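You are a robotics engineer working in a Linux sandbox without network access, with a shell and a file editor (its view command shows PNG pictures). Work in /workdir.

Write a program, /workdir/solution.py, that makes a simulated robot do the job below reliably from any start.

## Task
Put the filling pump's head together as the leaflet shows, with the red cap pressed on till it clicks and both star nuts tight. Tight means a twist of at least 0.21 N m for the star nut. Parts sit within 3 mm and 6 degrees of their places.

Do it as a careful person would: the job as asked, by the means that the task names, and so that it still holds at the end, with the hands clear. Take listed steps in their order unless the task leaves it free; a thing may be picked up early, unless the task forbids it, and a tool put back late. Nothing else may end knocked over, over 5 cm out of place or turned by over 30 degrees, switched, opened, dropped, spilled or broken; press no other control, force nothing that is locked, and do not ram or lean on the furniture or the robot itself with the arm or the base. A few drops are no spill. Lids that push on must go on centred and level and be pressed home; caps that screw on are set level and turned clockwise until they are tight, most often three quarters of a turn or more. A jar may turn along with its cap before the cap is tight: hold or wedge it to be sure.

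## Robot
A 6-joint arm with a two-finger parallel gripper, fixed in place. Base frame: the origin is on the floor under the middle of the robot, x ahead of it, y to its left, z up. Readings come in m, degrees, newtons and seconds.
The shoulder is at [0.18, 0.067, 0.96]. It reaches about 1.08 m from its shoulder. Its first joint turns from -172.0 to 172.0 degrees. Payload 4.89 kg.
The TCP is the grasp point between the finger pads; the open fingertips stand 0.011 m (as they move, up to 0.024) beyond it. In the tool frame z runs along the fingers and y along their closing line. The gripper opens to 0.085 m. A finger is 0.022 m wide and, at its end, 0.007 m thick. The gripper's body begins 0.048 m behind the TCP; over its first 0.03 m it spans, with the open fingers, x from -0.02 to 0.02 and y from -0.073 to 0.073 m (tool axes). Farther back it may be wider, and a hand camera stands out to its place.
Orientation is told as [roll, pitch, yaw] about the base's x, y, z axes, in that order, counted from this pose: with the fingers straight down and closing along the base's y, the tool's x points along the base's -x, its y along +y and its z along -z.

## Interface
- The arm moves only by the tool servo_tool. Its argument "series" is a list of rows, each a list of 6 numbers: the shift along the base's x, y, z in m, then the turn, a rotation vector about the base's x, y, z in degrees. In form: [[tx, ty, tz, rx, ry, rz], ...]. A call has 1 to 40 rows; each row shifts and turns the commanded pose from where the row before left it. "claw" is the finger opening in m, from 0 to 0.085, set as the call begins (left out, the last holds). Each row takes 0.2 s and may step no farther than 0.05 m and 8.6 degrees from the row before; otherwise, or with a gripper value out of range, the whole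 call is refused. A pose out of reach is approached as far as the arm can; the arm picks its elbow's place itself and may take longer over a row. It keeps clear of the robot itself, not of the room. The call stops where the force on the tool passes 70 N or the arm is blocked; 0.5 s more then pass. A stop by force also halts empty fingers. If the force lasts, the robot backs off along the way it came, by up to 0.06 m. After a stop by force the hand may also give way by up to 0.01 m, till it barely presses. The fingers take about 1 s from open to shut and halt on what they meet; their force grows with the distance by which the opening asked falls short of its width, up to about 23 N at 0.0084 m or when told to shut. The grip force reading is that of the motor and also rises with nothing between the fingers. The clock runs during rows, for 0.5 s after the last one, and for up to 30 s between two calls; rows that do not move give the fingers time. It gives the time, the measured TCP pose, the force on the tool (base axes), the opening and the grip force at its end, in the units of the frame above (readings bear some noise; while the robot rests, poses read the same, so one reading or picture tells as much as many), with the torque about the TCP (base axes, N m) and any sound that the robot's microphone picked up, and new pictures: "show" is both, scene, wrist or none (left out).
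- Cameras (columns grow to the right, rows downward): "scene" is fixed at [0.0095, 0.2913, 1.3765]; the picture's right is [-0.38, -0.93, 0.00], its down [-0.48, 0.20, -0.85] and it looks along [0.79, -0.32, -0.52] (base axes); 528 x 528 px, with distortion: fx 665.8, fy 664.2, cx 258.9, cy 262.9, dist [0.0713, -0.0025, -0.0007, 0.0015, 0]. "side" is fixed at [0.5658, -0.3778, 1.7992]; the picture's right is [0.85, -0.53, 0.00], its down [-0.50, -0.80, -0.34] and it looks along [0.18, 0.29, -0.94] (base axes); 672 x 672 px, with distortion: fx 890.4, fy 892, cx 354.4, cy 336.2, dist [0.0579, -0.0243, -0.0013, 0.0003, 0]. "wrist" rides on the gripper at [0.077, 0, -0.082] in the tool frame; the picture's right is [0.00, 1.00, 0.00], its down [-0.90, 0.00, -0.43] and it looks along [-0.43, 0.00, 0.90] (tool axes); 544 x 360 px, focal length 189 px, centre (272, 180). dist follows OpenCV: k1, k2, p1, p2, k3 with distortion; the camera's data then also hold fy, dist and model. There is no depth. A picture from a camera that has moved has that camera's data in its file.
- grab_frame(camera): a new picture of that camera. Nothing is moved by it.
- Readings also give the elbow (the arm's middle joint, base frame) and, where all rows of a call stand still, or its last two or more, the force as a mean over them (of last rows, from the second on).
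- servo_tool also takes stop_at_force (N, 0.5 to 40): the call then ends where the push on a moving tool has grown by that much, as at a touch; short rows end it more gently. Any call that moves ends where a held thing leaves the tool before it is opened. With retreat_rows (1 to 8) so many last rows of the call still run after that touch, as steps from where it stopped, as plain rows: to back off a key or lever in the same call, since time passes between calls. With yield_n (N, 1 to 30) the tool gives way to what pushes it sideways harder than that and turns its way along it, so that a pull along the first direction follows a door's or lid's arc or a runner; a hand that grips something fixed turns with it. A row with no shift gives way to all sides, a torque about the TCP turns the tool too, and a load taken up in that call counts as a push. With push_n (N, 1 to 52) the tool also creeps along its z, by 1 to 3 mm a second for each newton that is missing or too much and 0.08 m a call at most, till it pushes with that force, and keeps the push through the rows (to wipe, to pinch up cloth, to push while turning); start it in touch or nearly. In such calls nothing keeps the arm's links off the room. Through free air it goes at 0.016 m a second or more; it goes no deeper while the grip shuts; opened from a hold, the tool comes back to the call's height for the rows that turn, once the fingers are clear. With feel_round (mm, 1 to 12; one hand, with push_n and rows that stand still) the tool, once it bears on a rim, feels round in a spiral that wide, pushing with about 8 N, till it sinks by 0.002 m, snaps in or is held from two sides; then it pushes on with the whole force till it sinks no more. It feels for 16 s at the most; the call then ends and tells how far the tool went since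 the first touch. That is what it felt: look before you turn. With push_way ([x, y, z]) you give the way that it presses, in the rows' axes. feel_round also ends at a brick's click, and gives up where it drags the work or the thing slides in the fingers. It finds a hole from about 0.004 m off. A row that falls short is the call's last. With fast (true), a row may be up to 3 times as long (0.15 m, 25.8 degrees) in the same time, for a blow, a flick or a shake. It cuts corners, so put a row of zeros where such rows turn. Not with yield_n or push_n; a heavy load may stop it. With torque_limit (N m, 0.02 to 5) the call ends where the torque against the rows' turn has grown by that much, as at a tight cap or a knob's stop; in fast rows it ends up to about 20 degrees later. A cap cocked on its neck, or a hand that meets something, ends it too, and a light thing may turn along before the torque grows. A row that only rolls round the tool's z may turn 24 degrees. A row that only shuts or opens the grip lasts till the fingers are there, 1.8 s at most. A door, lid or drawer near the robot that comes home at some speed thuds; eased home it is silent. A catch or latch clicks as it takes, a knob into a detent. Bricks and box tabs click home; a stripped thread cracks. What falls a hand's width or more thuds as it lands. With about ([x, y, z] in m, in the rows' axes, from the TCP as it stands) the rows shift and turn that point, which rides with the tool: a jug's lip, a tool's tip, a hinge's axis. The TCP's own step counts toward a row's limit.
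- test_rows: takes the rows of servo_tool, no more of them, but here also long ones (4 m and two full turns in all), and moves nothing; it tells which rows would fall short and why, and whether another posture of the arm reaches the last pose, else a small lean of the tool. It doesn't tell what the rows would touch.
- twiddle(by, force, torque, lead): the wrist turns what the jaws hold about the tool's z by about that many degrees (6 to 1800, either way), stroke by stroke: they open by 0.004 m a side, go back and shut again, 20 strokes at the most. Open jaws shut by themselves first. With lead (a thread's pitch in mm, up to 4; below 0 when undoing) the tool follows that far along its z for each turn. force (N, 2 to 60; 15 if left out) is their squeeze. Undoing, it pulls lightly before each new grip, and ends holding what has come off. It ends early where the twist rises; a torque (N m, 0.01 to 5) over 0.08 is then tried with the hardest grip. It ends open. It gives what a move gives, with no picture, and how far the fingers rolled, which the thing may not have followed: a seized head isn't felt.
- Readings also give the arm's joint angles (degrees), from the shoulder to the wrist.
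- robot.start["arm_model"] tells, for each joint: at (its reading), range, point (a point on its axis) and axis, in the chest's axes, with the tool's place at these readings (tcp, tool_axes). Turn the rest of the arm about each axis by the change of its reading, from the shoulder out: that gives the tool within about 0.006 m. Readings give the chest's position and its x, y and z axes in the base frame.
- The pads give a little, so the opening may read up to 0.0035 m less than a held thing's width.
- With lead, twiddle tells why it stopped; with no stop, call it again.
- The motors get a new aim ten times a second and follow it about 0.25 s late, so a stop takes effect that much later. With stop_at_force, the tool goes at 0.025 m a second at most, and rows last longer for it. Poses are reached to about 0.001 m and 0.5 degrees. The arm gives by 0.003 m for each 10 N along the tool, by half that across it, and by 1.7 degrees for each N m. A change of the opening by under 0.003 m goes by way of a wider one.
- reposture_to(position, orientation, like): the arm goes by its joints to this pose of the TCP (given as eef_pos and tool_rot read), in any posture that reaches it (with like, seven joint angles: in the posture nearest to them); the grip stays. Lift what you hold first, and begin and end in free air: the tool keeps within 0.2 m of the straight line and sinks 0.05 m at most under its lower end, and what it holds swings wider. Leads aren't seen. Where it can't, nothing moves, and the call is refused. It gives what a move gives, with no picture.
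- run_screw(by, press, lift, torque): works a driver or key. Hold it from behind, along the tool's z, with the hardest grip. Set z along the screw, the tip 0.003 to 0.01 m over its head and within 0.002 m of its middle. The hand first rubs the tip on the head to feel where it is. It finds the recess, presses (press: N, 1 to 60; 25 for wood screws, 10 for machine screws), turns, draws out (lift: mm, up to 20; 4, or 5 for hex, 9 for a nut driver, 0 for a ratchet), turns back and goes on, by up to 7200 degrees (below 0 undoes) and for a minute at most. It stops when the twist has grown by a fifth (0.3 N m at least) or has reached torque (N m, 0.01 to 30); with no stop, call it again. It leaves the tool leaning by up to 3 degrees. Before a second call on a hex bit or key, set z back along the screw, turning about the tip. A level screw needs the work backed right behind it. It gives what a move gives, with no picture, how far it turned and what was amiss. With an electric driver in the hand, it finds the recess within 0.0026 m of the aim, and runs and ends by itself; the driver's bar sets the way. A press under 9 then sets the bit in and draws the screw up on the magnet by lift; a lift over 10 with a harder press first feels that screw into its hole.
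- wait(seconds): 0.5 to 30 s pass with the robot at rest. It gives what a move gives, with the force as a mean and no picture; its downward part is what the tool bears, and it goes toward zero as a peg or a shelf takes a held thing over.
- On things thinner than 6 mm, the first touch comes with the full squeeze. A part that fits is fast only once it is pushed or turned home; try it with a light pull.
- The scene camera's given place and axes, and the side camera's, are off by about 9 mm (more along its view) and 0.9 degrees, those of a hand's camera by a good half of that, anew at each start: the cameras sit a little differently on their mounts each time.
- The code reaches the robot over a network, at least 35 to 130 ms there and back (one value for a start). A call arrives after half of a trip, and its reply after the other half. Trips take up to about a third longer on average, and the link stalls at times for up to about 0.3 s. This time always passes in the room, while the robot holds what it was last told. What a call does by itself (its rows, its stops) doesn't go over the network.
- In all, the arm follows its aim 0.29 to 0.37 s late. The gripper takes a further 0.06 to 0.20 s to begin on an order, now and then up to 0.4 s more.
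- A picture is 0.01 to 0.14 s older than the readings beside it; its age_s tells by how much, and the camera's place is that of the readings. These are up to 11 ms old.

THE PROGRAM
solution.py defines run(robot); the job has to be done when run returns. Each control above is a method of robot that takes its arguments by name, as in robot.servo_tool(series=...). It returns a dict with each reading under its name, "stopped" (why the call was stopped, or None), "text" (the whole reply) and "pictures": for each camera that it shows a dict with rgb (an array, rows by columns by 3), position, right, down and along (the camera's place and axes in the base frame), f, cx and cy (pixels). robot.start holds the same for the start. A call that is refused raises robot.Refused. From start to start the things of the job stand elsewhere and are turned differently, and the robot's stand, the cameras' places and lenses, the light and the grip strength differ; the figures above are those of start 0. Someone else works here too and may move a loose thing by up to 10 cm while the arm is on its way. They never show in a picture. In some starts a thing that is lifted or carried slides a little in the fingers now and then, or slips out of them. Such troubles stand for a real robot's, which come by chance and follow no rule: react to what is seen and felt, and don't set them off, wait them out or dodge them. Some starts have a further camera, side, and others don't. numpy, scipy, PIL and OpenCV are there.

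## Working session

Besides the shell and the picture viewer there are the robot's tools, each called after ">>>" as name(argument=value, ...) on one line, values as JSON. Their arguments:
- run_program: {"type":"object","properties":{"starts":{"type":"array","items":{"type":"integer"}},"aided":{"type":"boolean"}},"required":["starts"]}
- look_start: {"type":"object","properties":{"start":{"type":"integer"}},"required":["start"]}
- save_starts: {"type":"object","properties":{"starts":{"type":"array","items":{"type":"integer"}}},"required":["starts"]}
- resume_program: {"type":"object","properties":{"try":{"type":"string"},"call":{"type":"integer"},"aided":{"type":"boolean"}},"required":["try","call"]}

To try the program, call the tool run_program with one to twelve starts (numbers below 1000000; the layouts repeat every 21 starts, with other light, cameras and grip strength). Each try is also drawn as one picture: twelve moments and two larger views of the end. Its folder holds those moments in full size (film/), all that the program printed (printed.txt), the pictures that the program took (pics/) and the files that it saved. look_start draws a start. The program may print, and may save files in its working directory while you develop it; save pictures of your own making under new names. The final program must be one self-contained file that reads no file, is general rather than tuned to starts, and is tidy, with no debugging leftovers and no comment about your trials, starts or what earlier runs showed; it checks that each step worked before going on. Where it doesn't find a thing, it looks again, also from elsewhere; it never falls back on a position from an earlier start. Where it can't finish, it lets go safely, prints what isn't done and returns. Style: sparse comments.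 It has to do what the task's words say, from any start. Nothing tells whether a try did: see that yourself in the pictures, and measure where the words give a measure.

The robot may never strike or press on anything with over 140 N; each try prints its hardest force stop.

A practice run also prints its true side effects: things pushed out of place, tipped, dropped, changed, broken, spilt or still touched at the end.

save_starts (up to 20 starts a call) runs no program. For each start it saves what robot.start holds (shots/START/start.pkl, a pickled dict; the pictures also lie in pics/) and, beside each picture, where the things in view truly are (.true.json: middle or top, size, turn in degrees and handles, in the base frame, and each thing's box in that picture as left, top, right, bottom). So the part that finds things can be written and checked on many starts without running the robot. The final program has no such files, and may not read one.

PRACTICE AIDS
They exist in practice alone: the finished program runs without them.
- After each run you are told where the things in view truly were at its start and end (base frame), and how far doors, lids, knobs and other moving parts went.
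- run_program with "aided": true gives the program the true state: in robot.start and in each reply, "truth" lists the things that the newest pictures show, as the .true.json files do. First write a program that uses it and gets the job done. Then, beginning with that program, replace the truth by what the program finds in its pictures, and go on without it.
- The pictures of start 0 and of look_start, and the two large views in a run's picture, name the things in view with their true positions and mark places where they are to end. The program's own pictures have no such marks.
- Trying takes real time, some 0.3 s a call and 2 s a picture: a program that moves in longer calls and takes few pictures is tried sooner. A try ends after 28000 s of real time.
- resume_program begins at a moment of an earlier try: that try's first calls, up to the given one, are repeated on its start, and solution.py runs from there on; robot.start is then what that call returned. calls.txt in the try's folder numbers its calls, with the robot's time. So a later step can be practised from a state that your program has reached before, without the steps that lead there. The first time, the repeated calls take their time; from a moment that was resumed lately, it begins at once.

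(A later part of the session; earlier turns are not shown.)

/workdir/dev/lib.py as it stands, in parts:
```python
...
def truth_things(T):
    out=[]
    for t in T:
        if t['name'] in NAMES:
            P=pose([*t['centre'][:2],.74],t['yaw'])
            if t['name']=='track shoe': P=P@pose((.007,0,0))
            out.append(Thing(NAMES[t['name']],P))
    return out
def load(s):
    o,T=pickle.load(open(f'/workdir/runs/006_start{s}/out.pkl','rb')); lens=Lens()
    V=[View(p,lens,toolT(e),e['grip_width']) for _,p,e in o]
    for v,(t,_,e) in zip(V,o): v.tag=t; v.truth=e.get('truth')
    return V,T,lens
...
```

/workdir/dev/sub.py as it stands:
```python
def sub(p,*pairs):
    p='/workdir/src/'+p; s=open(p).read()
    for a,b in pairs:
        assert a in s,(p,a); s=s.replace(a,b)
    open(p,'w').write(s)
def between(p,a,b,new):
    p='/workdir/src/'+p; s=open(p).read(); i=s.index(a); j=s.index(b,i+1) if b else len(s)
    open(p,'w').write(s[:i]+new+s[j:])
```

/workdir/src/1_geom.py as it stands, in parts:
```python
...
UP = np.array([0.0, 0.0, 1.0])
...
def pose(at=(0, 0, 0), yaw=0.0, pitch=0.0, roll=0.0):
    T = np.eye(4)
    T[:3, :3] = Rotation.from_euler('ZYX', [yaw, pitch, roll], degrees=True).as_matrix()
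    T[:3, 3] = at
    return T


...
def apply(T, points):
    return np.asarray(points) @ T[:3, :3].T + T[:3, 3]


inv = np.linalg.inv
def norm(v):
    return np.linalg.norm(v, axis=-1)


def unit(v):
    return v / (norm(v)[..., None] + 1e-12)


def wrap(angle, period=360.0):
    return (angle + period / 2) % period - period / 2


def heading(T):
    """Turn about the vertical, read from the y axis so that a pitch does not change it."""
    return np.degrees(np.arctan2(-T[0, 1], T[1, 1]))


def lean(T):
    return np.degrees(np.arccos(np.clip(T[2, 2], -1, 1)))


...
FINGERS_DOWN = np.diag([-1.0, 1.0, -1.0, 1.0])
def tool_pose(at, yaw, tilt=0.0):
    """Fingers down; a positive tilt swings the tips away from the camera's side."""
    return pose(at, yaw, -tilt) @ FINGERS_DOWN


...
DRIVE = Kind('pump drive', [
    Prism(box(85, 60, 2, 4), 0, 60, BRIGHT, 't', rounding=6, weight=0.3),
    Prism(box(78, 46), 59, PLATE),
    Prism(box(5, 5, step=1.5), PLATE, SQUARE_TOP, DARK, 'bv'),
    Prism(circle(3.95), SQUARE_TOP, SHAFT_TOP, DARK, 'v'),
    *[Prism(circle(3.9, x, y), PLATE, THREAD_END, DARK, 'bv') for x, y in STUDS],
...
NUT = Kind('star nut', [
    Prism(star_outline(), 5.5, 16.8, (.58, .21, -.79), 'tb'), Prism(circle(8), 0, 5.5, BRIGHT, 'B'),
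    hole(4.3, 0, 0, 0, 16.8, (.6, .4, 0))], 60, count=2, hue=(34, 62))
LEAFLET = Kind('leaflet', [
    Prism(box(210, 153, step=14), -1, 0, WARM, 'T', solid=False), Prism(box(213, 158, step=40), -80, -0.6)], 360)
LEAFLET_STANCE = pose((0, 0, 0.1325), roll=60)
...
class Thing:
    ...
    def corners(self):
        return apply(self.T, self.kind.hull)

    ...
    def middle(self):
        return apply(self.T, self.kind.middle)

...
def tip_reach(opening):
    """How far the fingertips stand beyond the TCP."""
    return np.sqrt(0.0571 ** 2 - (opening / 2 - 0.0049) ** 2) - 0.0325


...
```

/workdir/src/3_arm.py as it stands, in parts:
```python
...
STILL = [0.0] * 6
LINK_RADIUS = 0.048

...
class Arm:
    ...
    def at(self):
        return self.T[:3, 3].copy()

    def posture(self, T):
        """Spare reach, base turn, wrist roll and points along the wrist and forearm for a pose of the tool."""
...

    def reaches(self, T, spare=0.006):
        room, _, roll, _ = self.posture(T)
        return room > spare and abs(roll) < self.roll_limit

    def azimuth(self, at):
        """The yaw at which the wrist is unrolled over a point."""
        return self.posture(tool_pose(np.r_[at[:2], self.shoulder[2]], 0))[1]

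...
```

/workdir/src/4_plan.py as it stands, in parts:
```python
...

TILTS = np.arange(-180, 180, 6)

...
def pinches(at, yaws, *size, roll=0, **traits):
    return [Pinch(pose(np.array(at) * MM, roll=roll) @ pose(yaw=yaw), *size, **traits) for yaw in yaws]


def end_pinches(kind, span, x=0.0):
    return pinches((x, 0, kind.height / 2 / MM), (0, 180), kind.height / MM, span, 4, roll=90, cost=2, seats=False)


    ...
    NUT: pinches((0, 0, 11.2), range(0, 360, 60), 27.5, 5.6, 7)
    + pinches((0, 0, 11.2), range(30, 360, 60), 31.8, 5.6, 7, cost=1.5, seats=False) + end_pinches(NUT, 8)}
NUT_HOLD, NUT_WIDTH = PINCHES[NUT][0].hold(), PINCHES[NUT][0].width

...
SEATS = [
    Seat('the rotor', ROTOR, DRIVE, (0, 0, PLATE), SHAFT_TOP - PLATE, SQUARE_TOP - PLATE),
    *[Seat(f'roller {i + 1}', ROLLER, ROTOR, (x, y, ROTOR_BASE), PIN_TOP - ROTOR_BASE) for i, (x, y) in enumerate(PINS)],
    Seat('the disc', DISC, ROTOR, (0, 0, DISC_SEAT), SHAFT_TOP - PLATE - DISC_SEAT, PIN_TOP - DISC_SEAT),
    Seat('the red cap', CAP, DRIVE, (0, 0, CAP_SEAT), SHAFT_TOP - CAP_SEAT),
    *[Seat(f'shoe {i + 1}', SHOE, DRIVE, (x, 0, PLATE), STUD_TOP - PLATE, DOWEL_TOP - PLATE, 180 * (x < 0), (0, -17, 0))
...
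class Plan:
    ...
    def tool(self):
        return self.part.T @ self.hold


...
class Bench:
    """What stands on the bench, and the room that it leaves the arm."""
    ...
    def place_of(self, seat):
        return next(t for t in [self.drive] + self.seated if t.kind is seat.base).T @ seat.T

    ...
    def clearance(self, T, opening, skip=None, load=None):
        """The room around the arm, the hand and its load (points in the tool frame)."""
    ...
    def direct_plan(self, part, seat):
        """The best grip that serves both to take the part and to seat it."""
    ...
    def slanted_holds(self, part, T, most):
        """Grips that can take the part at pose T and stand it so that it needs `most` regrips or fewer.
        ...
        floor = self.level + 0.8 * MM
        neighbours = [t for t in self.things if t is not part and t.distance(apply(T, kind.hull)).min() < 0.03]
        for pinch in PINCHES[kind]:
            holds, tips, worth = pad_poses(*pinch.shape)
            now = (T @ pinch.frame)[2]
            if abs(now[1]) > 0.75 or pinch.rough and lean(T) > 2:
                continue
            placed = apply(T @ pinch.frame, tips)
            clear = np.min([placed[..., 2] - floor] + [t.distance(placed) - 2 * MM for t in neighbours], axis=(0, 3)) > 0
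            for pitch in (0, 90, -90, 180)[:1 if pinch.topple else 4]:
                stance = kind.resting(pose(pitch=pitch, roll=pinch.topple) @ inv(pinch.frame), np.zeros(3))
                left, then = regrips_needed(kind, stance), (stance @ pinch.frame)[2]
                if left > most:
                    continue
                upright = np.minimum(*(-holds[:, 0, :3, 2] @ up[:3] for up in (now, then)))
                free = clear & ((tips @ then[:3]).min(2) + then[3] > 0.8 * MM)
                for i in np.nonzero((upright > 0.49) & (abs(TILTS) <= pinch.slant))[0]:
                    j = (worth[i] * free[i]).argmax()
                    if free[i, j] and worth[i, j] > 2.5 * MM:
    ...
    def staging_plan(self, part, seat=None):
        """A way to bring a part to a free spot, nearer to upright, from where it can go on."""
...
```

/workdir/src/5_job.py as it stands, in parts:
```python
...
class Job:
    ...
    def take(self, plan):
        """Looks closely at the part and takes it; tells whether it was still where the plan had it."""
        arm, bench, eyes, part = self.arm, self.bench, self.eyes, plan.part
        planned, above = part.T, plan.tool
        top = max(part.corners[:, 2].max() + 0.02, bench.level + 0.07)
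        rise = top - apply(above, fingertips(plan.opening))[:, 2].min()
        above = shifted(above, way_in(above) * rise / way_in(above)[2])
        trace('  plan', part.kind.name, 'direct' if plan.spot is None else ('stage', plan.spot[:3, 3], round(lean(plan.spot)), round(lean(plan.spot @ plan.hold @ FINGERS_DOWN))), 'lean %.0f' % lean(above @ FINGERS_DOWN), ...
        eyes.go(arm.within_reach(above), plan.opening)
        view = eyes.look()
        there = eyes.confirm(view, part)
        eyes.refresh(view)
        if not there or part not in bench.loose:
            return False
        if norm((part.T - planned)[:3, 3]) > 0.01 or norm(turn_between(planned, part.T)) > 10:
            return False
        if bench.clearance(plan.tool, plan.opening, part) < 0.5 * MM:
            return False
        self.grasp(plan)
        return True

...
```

View /workdir/runs/017_start15/film.png

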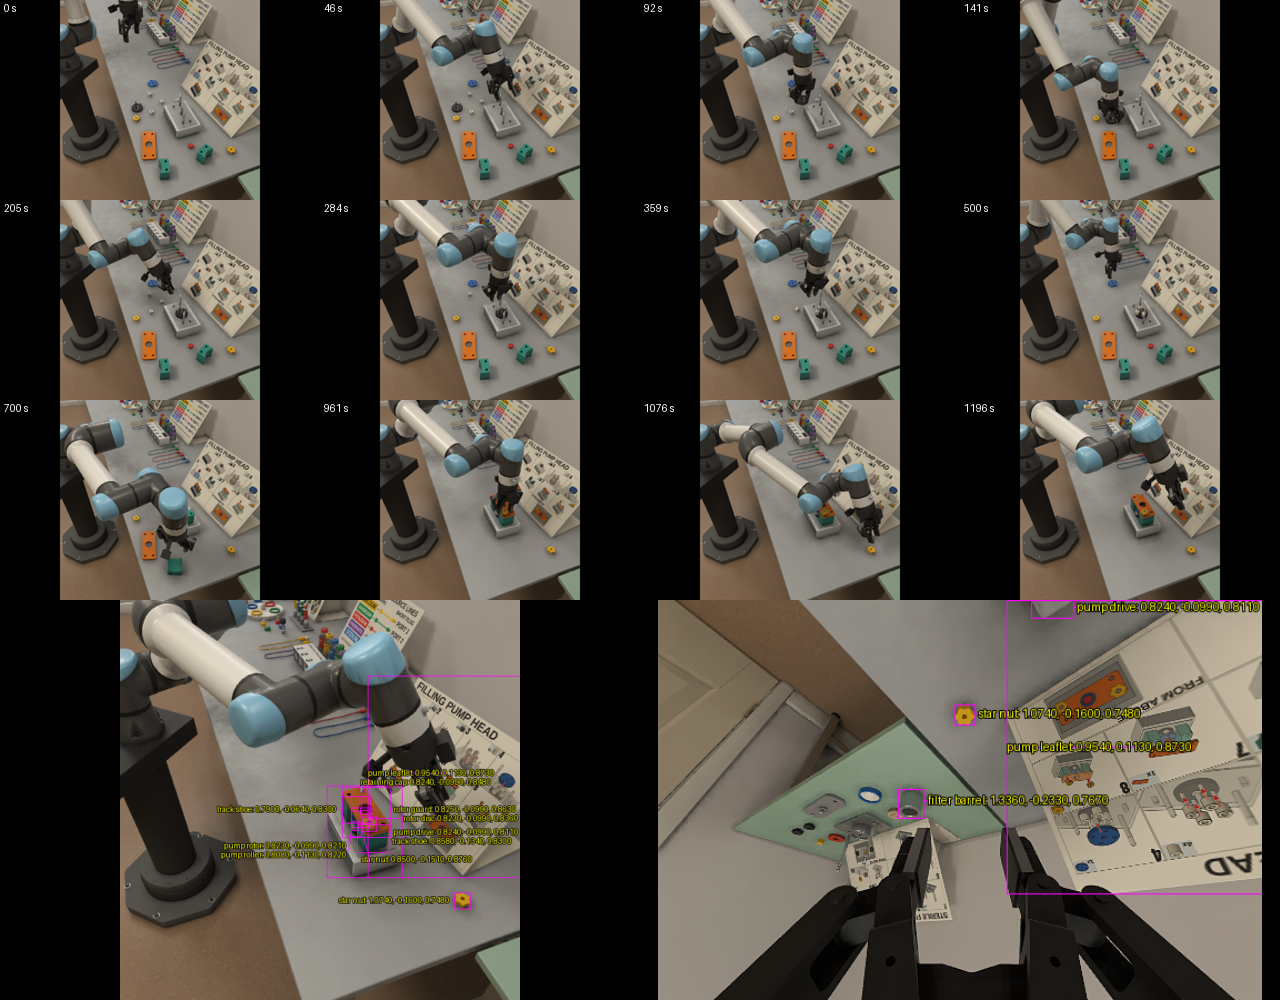

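```bash
cd /workdir && cat > dev/e7.py <<'EOF'
exec(open('/workdir/dev/lib.py').read())
def truthbench(s):
    class R: start=pickle.load(open(f'/workdir/shots/{s}/start.pkl','rb'))
    a=Arm(R); a.attains=lambda T: True; b=Bench(a); T={}
    for x in sorted(glob.glob(f'/workdir/shots/{s}/pics/*.true.json')):
        for t in json.load(open(x)): T[(t['name'],tuple(t['centre']))]=t
    T=list(T.values()); b.level=.74
    for t in truth_things(T):
        if t.kind is DRIVE: b.drive=t
        else: b.loose.append(t)
    for t in T:
        if t['name']=='pump leaflet': b.leafT=t
    b.area=cv2.convexHull(np.vstack([t.corners[:,:2] for t in b.loose+[b.drive]]).astype(np.float32))[:,0]
    return a,b
def leaflet(b):
    t=b.leafT
    b.leaflet=Thing(LEAFLET,pose((*t['centre'][:2],b.level),t['yaw'])@LEAFLET_STANCE)
def full(b,upto=len(SEATS)):
    b.seated=[]
    for s in SEATS[:upto]: b.seated.append(Thing(s.kind,b.place_of(s)))
if __name__=='__main__':
  for s in range(21):
    a,b=truthbench(s)
    if hasattr(b,'leafT') and s==15: print(b.leafT)
    if hasattr(b,'leafT'): leaflet(b)
    if b.drive is None: print(s,'no drive'); continue
    out=[]
    for p in b.loose:
        i=max(i for i,x in enumerate(SEATS) if x.kind is p.kind); full(b,i); seat=SEATS[i]
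        if b.direct_plan(p,seat): continue
        r=[]
        for upto in (i,0):
            full(b,upto); o=list(islice(b.slanted_holds(p,p.T,0),400))
            r.append('%d(%.0f)'%(len(o),max([b.clearance(x[3].tool,x[3].opening,p)*1000 for x in o],default=0)))
        out.append('%s r%.3f %s'%(p.kind.name,norm((p.middle-a.shoulder)[:2]),'/'.join(r)))
    print(s,len(b.loose),b.leaflet is not None,out,flush=True)
EOF
time python dev/e7.py
```

```text
Traceback (most recent call last):
  File "/workdir/dev/e7.py", line 23, in <module>
    a,b=truthbench(s)
        ~~~~~~~~~~^^^
  File "/workdir/dev/e7.py", line 6, in truthbench
    for t in json.load(open(x)): T[(t['name'],tuple(t['centre']))]=t
                                    ~^^^^^^^^
TypeError: string indices must be integers, not 'str'

real	0m0.486s
user	0m0.639s
sys	0m0.052s
```

```bash
cd /workdir && sed -i "s/for t in json.load(open(x)): T/for t in json.load(open(x))['things']: T/" dev/e7.py && time python dev/e7.py
```

```text
0 12 False ['roller r0.925 88(19)/88(19)', 'track shoe r0.991 108(30)/108(30)', 'star nut r0.999 0(0)/2(5)']
1 12 False ['red cap r0.918 95(17)/95(17)', 'star nut r1.000 7(15)/7(15)']
2 12 False ['track shoe r0.927 242(30)/242(30)']
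3 12 False ['track shoe r1.005 70(30)/70(30)']
4 12 True ['track shoe r0.980 87(30)/87(30)', 'track shoe r0.919 253(30)/253(30)']
5 12 False []
6 12 False ['red cap r0.918 17(17)/17(17)']
7 12 False ['roller r0.950 73(18)/73(18)', 'red cap r0.974 50(16)/50(16)']
8 12 False ['track shoe r0.992 74(30)/74(30)', 'track shoe r0.964 62(30)/65(30)']
9 12 False []
10 12 False ['track shoe r0.992 83(30)/83(30)', 'track shoe r0.925 258(30)/260(30)', 'red cap r0.919 148(17)/148(17)']
11 12 False ['track shoe r0.932 192(30)/192(30)', 'track shoe r1.042 9(28)/9(28)', 'star nut r0.995 25(15)/27(15)']
12 12 False ['track shoe r0.921 210(30)/210(30)', 'track shoe r0.936 155(30)/159(30)', 'star nut r0.999 1(3)/1(3)']
13 12 True ['track shoe r0.930 217(30)/217(30)']
14 12 True []
15 12 False ['track shoe r0.948 158(30)/158(30)', 'star nut r1.027 0(0)/0(0)']
16 12 False ['track shoe r0.955 154(30)/154(30)', 'red cap r0.944 103(16)/103(16)', 'star nut r0.855 9(6)/17(8)']
17 12 False []
18 12 False ['track shoe r0.927 211(30)/213(30)']
19 12 False ['track shoe r0.952 169(30)/171(30)']
20 12 False []
real	1m45.681s
user	1m45.803s
sys	0m0.052s
```

```bash
cd /workdir && cat > dev/e8.py <<'EOF'
exec(open('/workdir/dev/e7.py').read().split("if __name__")[0])
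for s in (0,12,15):
    a,b=truthbench(s); p=max((t for t in b.loose if t.kind is NUT),key=lambda t:t.middle[0]**2+t.middle[1]**2)
    az=a.azimuth(p.middle); print(s,p.middle,b.drive.middle,heading(b.drive.T),'az',az,'nut yaw',wrap(heading(p.T)-az,60))
    for upto in (len(SEATS)-1,):
      full(b,upto)
      for roll in (0,-10,10,-20,20):
        print(' roll',roll)
        for yaw in (-60,-45,-30,-15,0,15,30,45,60):
            best=(-99,)
            for tilt in range(0,66,3):
                T=pose(p.middle+.002*UP,az+yaw,-tilt,roll)@FINGERS_DOWN@pose((0,0,-.018))
                sp=a.posture(T)[0]
                if sp>.006: best=max(best,(round(b.clearance(T,.04,p)*1000),tilt,round(sp*1000)))
            print('   ',yaw,best,end='')
        print()
EOF
python dev/e8.py
```

```text
0 [ 1.05 -0.12  0.75] [ 0.83 -0.02  0.81] -132.0 az -14.904402330288304 nut yaw 1.9044023302883062
 roll 0
    -60 (-99,)    -45 (-37, 42, 8)    -30 (6, 27, 11)    -15 (-3, 30, 34)    0 (-5, 21, 14)    15 (-9, 27, 35)    30 (-7, 21, 9)    45 (-4, 24, 6)    60 (-6, 36, 10)
 roll -10
    -60 (-99,)    -45 (-99,)    -30 (-41, 42, 9)    -15 (1, 27, 6)    0 (-3, 30, 33)    15 (-5, 27, 36)    30 (-5, 18, 12)    45 (-1, 18, 13)    60 (2, 18, 7)
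 roll 10
    -60 (-17, 33, 6)    -45 (10, 24, 17)    -30 (3, 27, 35)    -15 (-9, 30, 49)    0 (-9, 21, 18)    15 (-12, 21, 7)    30 (-10, 27, 10)    45 (-13, 39, 14)    60 (-99,)
 roll -20
    -60 (-99,)    -45 (-99,)    -30 (-99,)    -15 (-41, 39, 9)    0 (-14, 27, 10)    15 (-3, 24, 23)    30 (0, 18, 21)    45 (4, 12, 14)    60 (7, 9, 15)
 roll 20
    -60 (8, 3, 10)    -45 (6, 15, 28)    -30 (-4, 24, 47)    -15 (-12, 30, 57)    0 (-13, 30, 46)    15 (-16, 45, 58)    30 (-16, 45, 31)    45 (-37, 57, 7)    60 (-99,)
12 [ 0.47 -0.91  0.75] [ 0.45 -0.66  0.81] -89.99999999999999 az -73.1691744635952 nut yaw 28.169174463595198
 roll 0
    -60 (-99,)    -45 (-32, 42, 8)    -30 (-9, 27, 10)    -15 (0, 21, 7)    0 (7, 21, 13)    15 (5, 21, 14)    30 (-1, 21, 8)    45 (-9, 27, 14)    60 (-14, 48, 24)
 roll -10
    -60 (-99,)    -45 (-99,)    -30 (-36, 42, 9)    -15 (-6, 30, 14)    0 (4, 24, 15)    15 (6, 21, 16)    30 (1, 18, 12)    45 (-5, 18, 12)    60 (-12, 18, 6)
 roll 10
    -60 (-17, 36, 7)    -45 (-11, 21, 11)    -30 (-6, 24, 27)    -15 (1, 18, 12)    0 (10, 18, 7)    15 (4, 21, 7)    30 (-4, 27, 10)    45 (-13, 36, 8)    60 (-99,)
 roll -20
    -60 (-99,)    -45 (-99,)    -30 (-99,)    -15 (-37, 39, 8)    0 (-4, 27, 10)    15 (5, 21, 13)    30 (5, 15, 11)    45 (-2, 12, 14)    60 (-6, 6, 7)
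 roll 20
    -60 (-14, 6, 14)    -45 (-7, 9, 15)    -30 (-1, 9, 7)    -15 (4, 15, 13)    0 (5, 18, 7)    15 (-1, 27, 16)    30 (-11, 36, 12)    45 (-37, 57, 7)    60 (-99,)
15 [ 1.07 -0.16  0.75] [ 0.82 -0.1   0.81] -46.0 az -16.472431499239878 nut yaw 0.4724314992398817
 roll 0
    -60 (-99,)    -45 (-99,)    -30 (-44, 45, 12)    -15 (-3, 30, 6)    0 (8, 27, 6)    15 (5, 27, 7)    30 (-6, 30, 9)    45 (-15, 42, 18)    60 (-99,)
 roll -10
    -60 (-99,)    -45 (-99,)    -30 (-99,)    -15 (-37, 39, 6)    0 (-18, 33, 14)    15 (1, 27, 9)    30 (1, 27, 13)    45 (-5, 27, 9)    60 (-15, 48, 23)
 roll 10
    -60 (-99,)    -45 (-38, 39, 8)    -30 (1, 27, 7)    -15 (1, 27, 13)    0 (-3, 27, 10)    15 (-8, 30, 9)    30 (-11, 39, 14)    45 (-99,)    60 (-99,)
 roll -20
    -60 (-99,)    -45 (-99,)    -30 (-99,)    -15 (-99,)    0 (-46, 39, 11)    15 (-22, 30, 13)    30 (-6, 24, 11)    45 (1, 21, 11)    60 (2, 18, 6)
 roll 20
    -60 (-13, 27, 7)    -45 (5, 18, 6)    -30 (-1, 21, 12)    -15 (-11, 24, 14)    0 (-7, 27, 9)    15 (-7, 36, 13)    30 (-17, 48, 6)    45 (-99,)    60 (-99,)
```

```bash
cd /workdir && cat dev/sub.py && cat > /tmp/ed.py <<'EOF'
exec(open('dev/sub.py').read())
between('3_arm.py','    def posture(self, T):','    def reaches(self','''    def wrist(self, T):
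        """The base's turn and the places of the three wrist joints for poses of the tool."""
        along = T[..., :3, 2]
        centre = T[..., :3, 3] - self.hand_length * along
        x, y, _ = np.moveaxis(centre - self.shoulder, -1, 0)
        base = np.arctan2(y, x) - np.arcsin(np.minimum(1, self.side_step / np.hypot(x, y)))
        across = np.stack([-np.sin(base), np.cos(base), 0 * base], -1)
        bend = centre - self.wrist_step * unit(np.cross(along, across))
        return np.degrees(base), centre, bend, bend - self.side_step * across

    def spare(self, T):
        """How much farther the arm could stretch."""
        return self.stretch - norm(self.wrist(T)[3] - self.shoulder)

    def roll(self, T):
        _, centre, bend, _ = self.wrist(T)
        return np.degrees(np.arctan2((centre - bend) @ T[:3, 1], (bend - centre) @ T[:3, 0]))

    def links(self, T):
        """Points along the wrist and the forearm."""
        _, centre, bend, forearm = self.wrist(T)
        return np.vstack([np.linspace(centre - 0.02 * T[:3, 2], centre + 0.04 * T[:3, 2], 4),
                          np.linspace(centre, bend + 0.02 * unit(bend - centre), 6),
                          np.linspace(bend, forearm + 0.02 * unit(forearm - bend), 8),
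                          np.linspace(forearm, self.shoulder, 26)[1:9]])

''')
EOF
grep -n "posture" src/*.py dev/hooks.py | cut -c1-170
```

```text
def sub(p,*pairs):
    p='/workdir/src/'+p; s=open(p).read()
    for a,b in pairs:
        assert a in s,(p,a); s=s.replace(a,b)
    open(p,'w').write(s)
def between(p,a,b,new):
    p='/workdir/src/'+p; s=open(p).read(); i=s.index(a); j=s.index(b,i+1) if b else len(s)
    open(p,'w').write(s[:i]+new+s[j:])
src/3_arm.py:55:    def posture(self, T):
src/3_arm.py:72:        room, _, roll, _ = self.posture(T)
src/3_arm.py:77:        return self.posture(tool_pose(np.r_[at[:2], self.shoulder[2]], 0))[1]
src/3_arm.py:82:            if self.posture(T)[0] > 0.004:
src/3_arm.py:91:            _, base, roll, _ = self.posture(T)
src/4_plan.py:145:        links = self.arm.posture(T)[3]
src/4_plan.py:212:                        roll = abs(arm.posture(T)[2])
src/4_plan.py:227:                merit += min(room, 10 * MM) / 2 - 4e-6 * abs(self.arm.posture(T)[2]) - 0.02 * abs(T[2, 1])
src/4_plan.py:241:                if self.arm.posture(tool_pose(at + 0.12 * UP, 0))[0] < 0.03:
src/5_job.py:139:        swings = (-110, 0, 110) if self.arm.posture(self.arm.T)[2] > 0 else (110, 0, -110)
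src/5_job.py:309:        trace('  plan', part.kind.name, 'direct' if plan.spot is None else ('stage', plan.spot[:3, 3], round(lean(plan.spot)), round(lean(plan.spot @ pla
src/5_job.py:557:        turn = 60 * np.ceil(max(0, arm.posture(arm.T)[2] - 60) / 60)
src/5_job.py:602:            eyes.go(tool_pose(arm.at, heading(arm.T) + 80 * np.sign(arm.posture(arm.T)[2])))
```

```bash
cd /workdir && cp -r src /tmp/src_c5a && cat >> /tmp/ed.py <<'EOF'
sub('3_arm.py',('''        room, _, roll, _ = self.posture(T)
        return room > spare and abs(roll) < self.roll_limit''','''        return self.spare(T) > spare and abs(self.roll(T)) < self.roll_limit'''),
 ('self.posture(tool_pose(np.r_[at[:2], self.shoulder[2]], 0))[1]','self.wrist(tool_pose(np.r_[at[:2], self.shoulder[2]], 0))[0]'),
 ('self.posture(T)[0] > 0.004','self.spare(T) > 0.004'),
 ('''            _, base, roll, _ = self.posture(T)
            yaws.append(base - roll + wrap(heading(T) - base + roll))''','''            yaw = self.wrist(T)[0] - self.roll(T)
            yaws.append(yaw + wrap(heading(T) - yaw))'''),
 ('def reaches(self, T, spare=0.006)','def reaches(self, T, spare=SPARE_REACH)'),
 ('LINK_RADIUS = 0.048','LINK_RADIUS, SPARE_REACH = 0.048, 0.006'))
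sub('4_plan.py',('self.arm.posture(T)[3]','self.arm.links(T)'),('arm.posture(T)[2]','arm.roll(T)'),('self.arm.posture(tool_pose(at + 0.12 * UP, 0))[0]','self.arm.spare(tool_pose(at + 0.12 * UP, 0))'),
 ('TILTS = np.arange(-180, 180, 6)','TILTS = np.arange(-180, 180, 3)'),
 ('''for t in neighbours], axis=(0, 3)) > 0
''','''for t in neighbours], axis=(0, 3)) > 0
            clear &= self.arm.spare(T @ pinch.frame @ holds) > SPARE_REACH
'''))
sub('5_job.py',('self.arm.posture(self.arm.T)[2]','self.arm.roll(self.arm.T)'),('arm.posture(above)[2]','arm.roll(above)'),('arm.posture(arm.T)[2]','arm.roll(arm.T)'))
EOF
python /tmp/ed.py && grep -n posture src/*.py dev/e7.py; sed -i 's/for s in range(21)/for s in map(int,sys.argv[1:])/; s/,400))/,60))/' dev/e7.py; time python dev/e7.py 0 1 11 12 15 16
```

```text
0 12 False ['roller r0.925 60(19)/60(19)', 'track shoe r0.991 60(30)/60(30)', 'star nut r0.999 4(7)/6(7)']
1 12 False ['red cap r0.918 60(17)/60(17)', 'star nut r1.000 24(17)/24(17)']
11 12 False ['track shoe r0.932 60(30)/60(30)', 'track shoe r1.042 28(30)/28(30)', 'star nut r0.995 54(17)/58(17)']
12 12 False ['track shoe r0.921 60(30)/60(30)', 'track shoe r0.936 60(30)/60(30)', 'star nut r0.999 2(6)/2(6)']
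15 12 False ['track shoe r0.948 60(30)/60(30)', 'star nut r1.027 3(8)/3(8)']
16 12 False ['track shoe r0.955 60(30)/60(30)', 'red cap r0.944 60(17)/60(17)', 'star nut r0.855 19(8)/35(8)']
real	0m33.424s
user	0m33.446s
sys	0m0.168s
```

```bash
cd /workdir && cat > /tmp/ed.py <<'EOF'
exec(open('dev/sub.py').read())
sub('4_plan.py',('''31.8, 5.6, 7, cost=1.5, seats=False) + end_pinches(NUT, 8)}''','''31.8, 5.6, 7, cost=1.5, seats=False)
    + pinches((0, 0, 11.2), range(15, 360, 30), 31.8, 5.6, 7, cost=8, rough=True) + end_pinches(NUT, 8)}'''))
EOF
python /tmp/ed.py; cat > dev/e8.py <<'EOF'
exec(open('/workdir/dev/e7.py').read().split("if __name__")[0])
for s in (0,12,15):
    a,b=truthbench(s); p=max((t for t in b.loose if t.kind is NUT),key=lambda t:t.middle[0]**2+t.middle[1]**2)
    b.loose=[p]; full(b,len(SEATS)-1)
    for left,cost,st,pl in islice(b.slanted_holds(p,p.T,0),8):
        h=inv(pl.pinch.frame)@pl.hold; tip=apply(pl.hold,[0,0,tip_reach(pl.pinch.width)])
        print(s,'cost %.1f'%(cost*1e3),'w %.1f'%(pl.pinch.width*1e3),pl.pinch.rough,'tilt %.0f'%lean(pl.tool@FINGERS_DOWN),'tip in nut',tip*1e3,'spare %.0f'%(a.spare(pl.tool)*1e3),'room %.1f'%(b.clearance(pl.tool,pl.opening,p)*1e3))
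    t=time.time(); pl=b.staging_plan(p,SEATS[-1]); print('  ->',pl and (pl.spot[:3,3],lean(pl.tool@FINGERS_DOWN),pl.pinch.width),time.time()-t)
EOF
python dev/e8.py; grep -l "gone\|confirm.*0\.[0-3]" runs/*/log.txt | wc -l; grep -h "gone" runs/*/log.txt | head -20
```

```text
0 cost -21.9 w 27.5 False tilt 21 tip in nut [1.25 2.17 4.66] spare 14 room 15.8
0 cost -21.6 w 27.5 False tilt 24 tip in nut [1.42 2.47 4.81] spare 24 room 15.1
0 cost -20.4 w 27.5 False tilt 27 tip in nut [1.36 2.36 5.85] spare 35 room 13.1
0 cost -21.2 w 27.5 False tilt 18 tip in nut [-0.98 -1.69  4.26] spare 7 room 16.3
0 cost -20.4 w 31.8 False tilt 21 tip in nut [0.   2.51 4.66] spare 7 room 16.0
0 cost -20.4 w 31.8 False tilt 21 tip in nut [0.   2.51 4.66] spare 7 room 16.0
0 cost -19.9 w 27.5 False tilt 36 tip in nut [-1.47  2.55  7.15] spare 6 room 13.5
0 cost -19.9 w 27.5 False tilt 36 tip in nut [-1.47  2.55  7.15] spare 6 room 13.5
  -> (array([ 0.94, -0.12,  0.74]), np.float64(21.0), 0.0275) 0.5727219581604004
12 cost -21.9 w 27.5 False tilt 21 tip in nut [-2.51  0.    4.66] spare 9 room 15.8
12 cost -21.9 w 27.5 False tilt 21 tip in nut [-2.51  0.    4.66] spare 9 room 15.8
12 cost -21.6 w 27.5 False tilt 24 tip in nut [-2.85  0.    4.81] spare 19 room 15.1
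12 cost -21.6 w 27.5 False tilt 24 tip in nut [-2.85  0.    4.81] spare 19 room 15.1
12 cost -21.3 w 27.5 False tilt 27 tip in nut [-2.72  0.    5.85] spare 29 room 15.2
12 cost -21.3 w 27.5 False tilt 27 tip in nut [-1.36  2.36  5.85] spare 8 room 15.2
12 cost -21.3 w 27.5 False tilt 27 tip in nut [-2.72  0.    5.85] spare 29 room 15.2
12 cost -21.3 w 27.5 False tilt 27 tip in nut [-1.36  2.36  5.85] spare 8 room 15.2
  -> (array([ 0.38, -0.82,  0.74]), np.float64(20.999999999999982), 0.0275) 0.557260274887085
15 cost -15.5 w 27.5 False tilt 27 tip in nut [2.72 0.   5.85] spare 6 room 8.2
15 cost -8.5 w 31.8 False tilt 27 tip in nut [-4.22 -2.44  5.35] spare 7 room 5.5
15 cost -8.5 w 31.8 False tilt 27 tip in nut [-4.22 -2.44  5.35] spare 7 room 5.5
15 cost -4.8 w 31.8 True tilt 27 tip in nut [2.63 0.71 5.85] spare 7 room 5.6
15 cost -4.8 w 31.8 True tilt 27 tip in nut [2.63 0.71 5.85] spare 7 room 5.6
15 cost -0.6 w 31.8 True tilt 45 tip in nut [2.   2.   8.37] spare 22 room 3.1
15 cost -7.6 w 31.8 True tilt 48 tip in nut [1.58 1.58 9.19] spare 26 room 10.5
15 cost -6.4 w 31.8 True tilt 51 tip in nut [1.65 1.65 9.31] spare 28 room 9.6
  -> (array([ 0.9 , -0.25,  0.74]), np.float64(26.999999999999982), 0.0275) 0.7368679046630859
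31
[114|34]   gone track shoe [ 0.51 -0.74  0.77]
```

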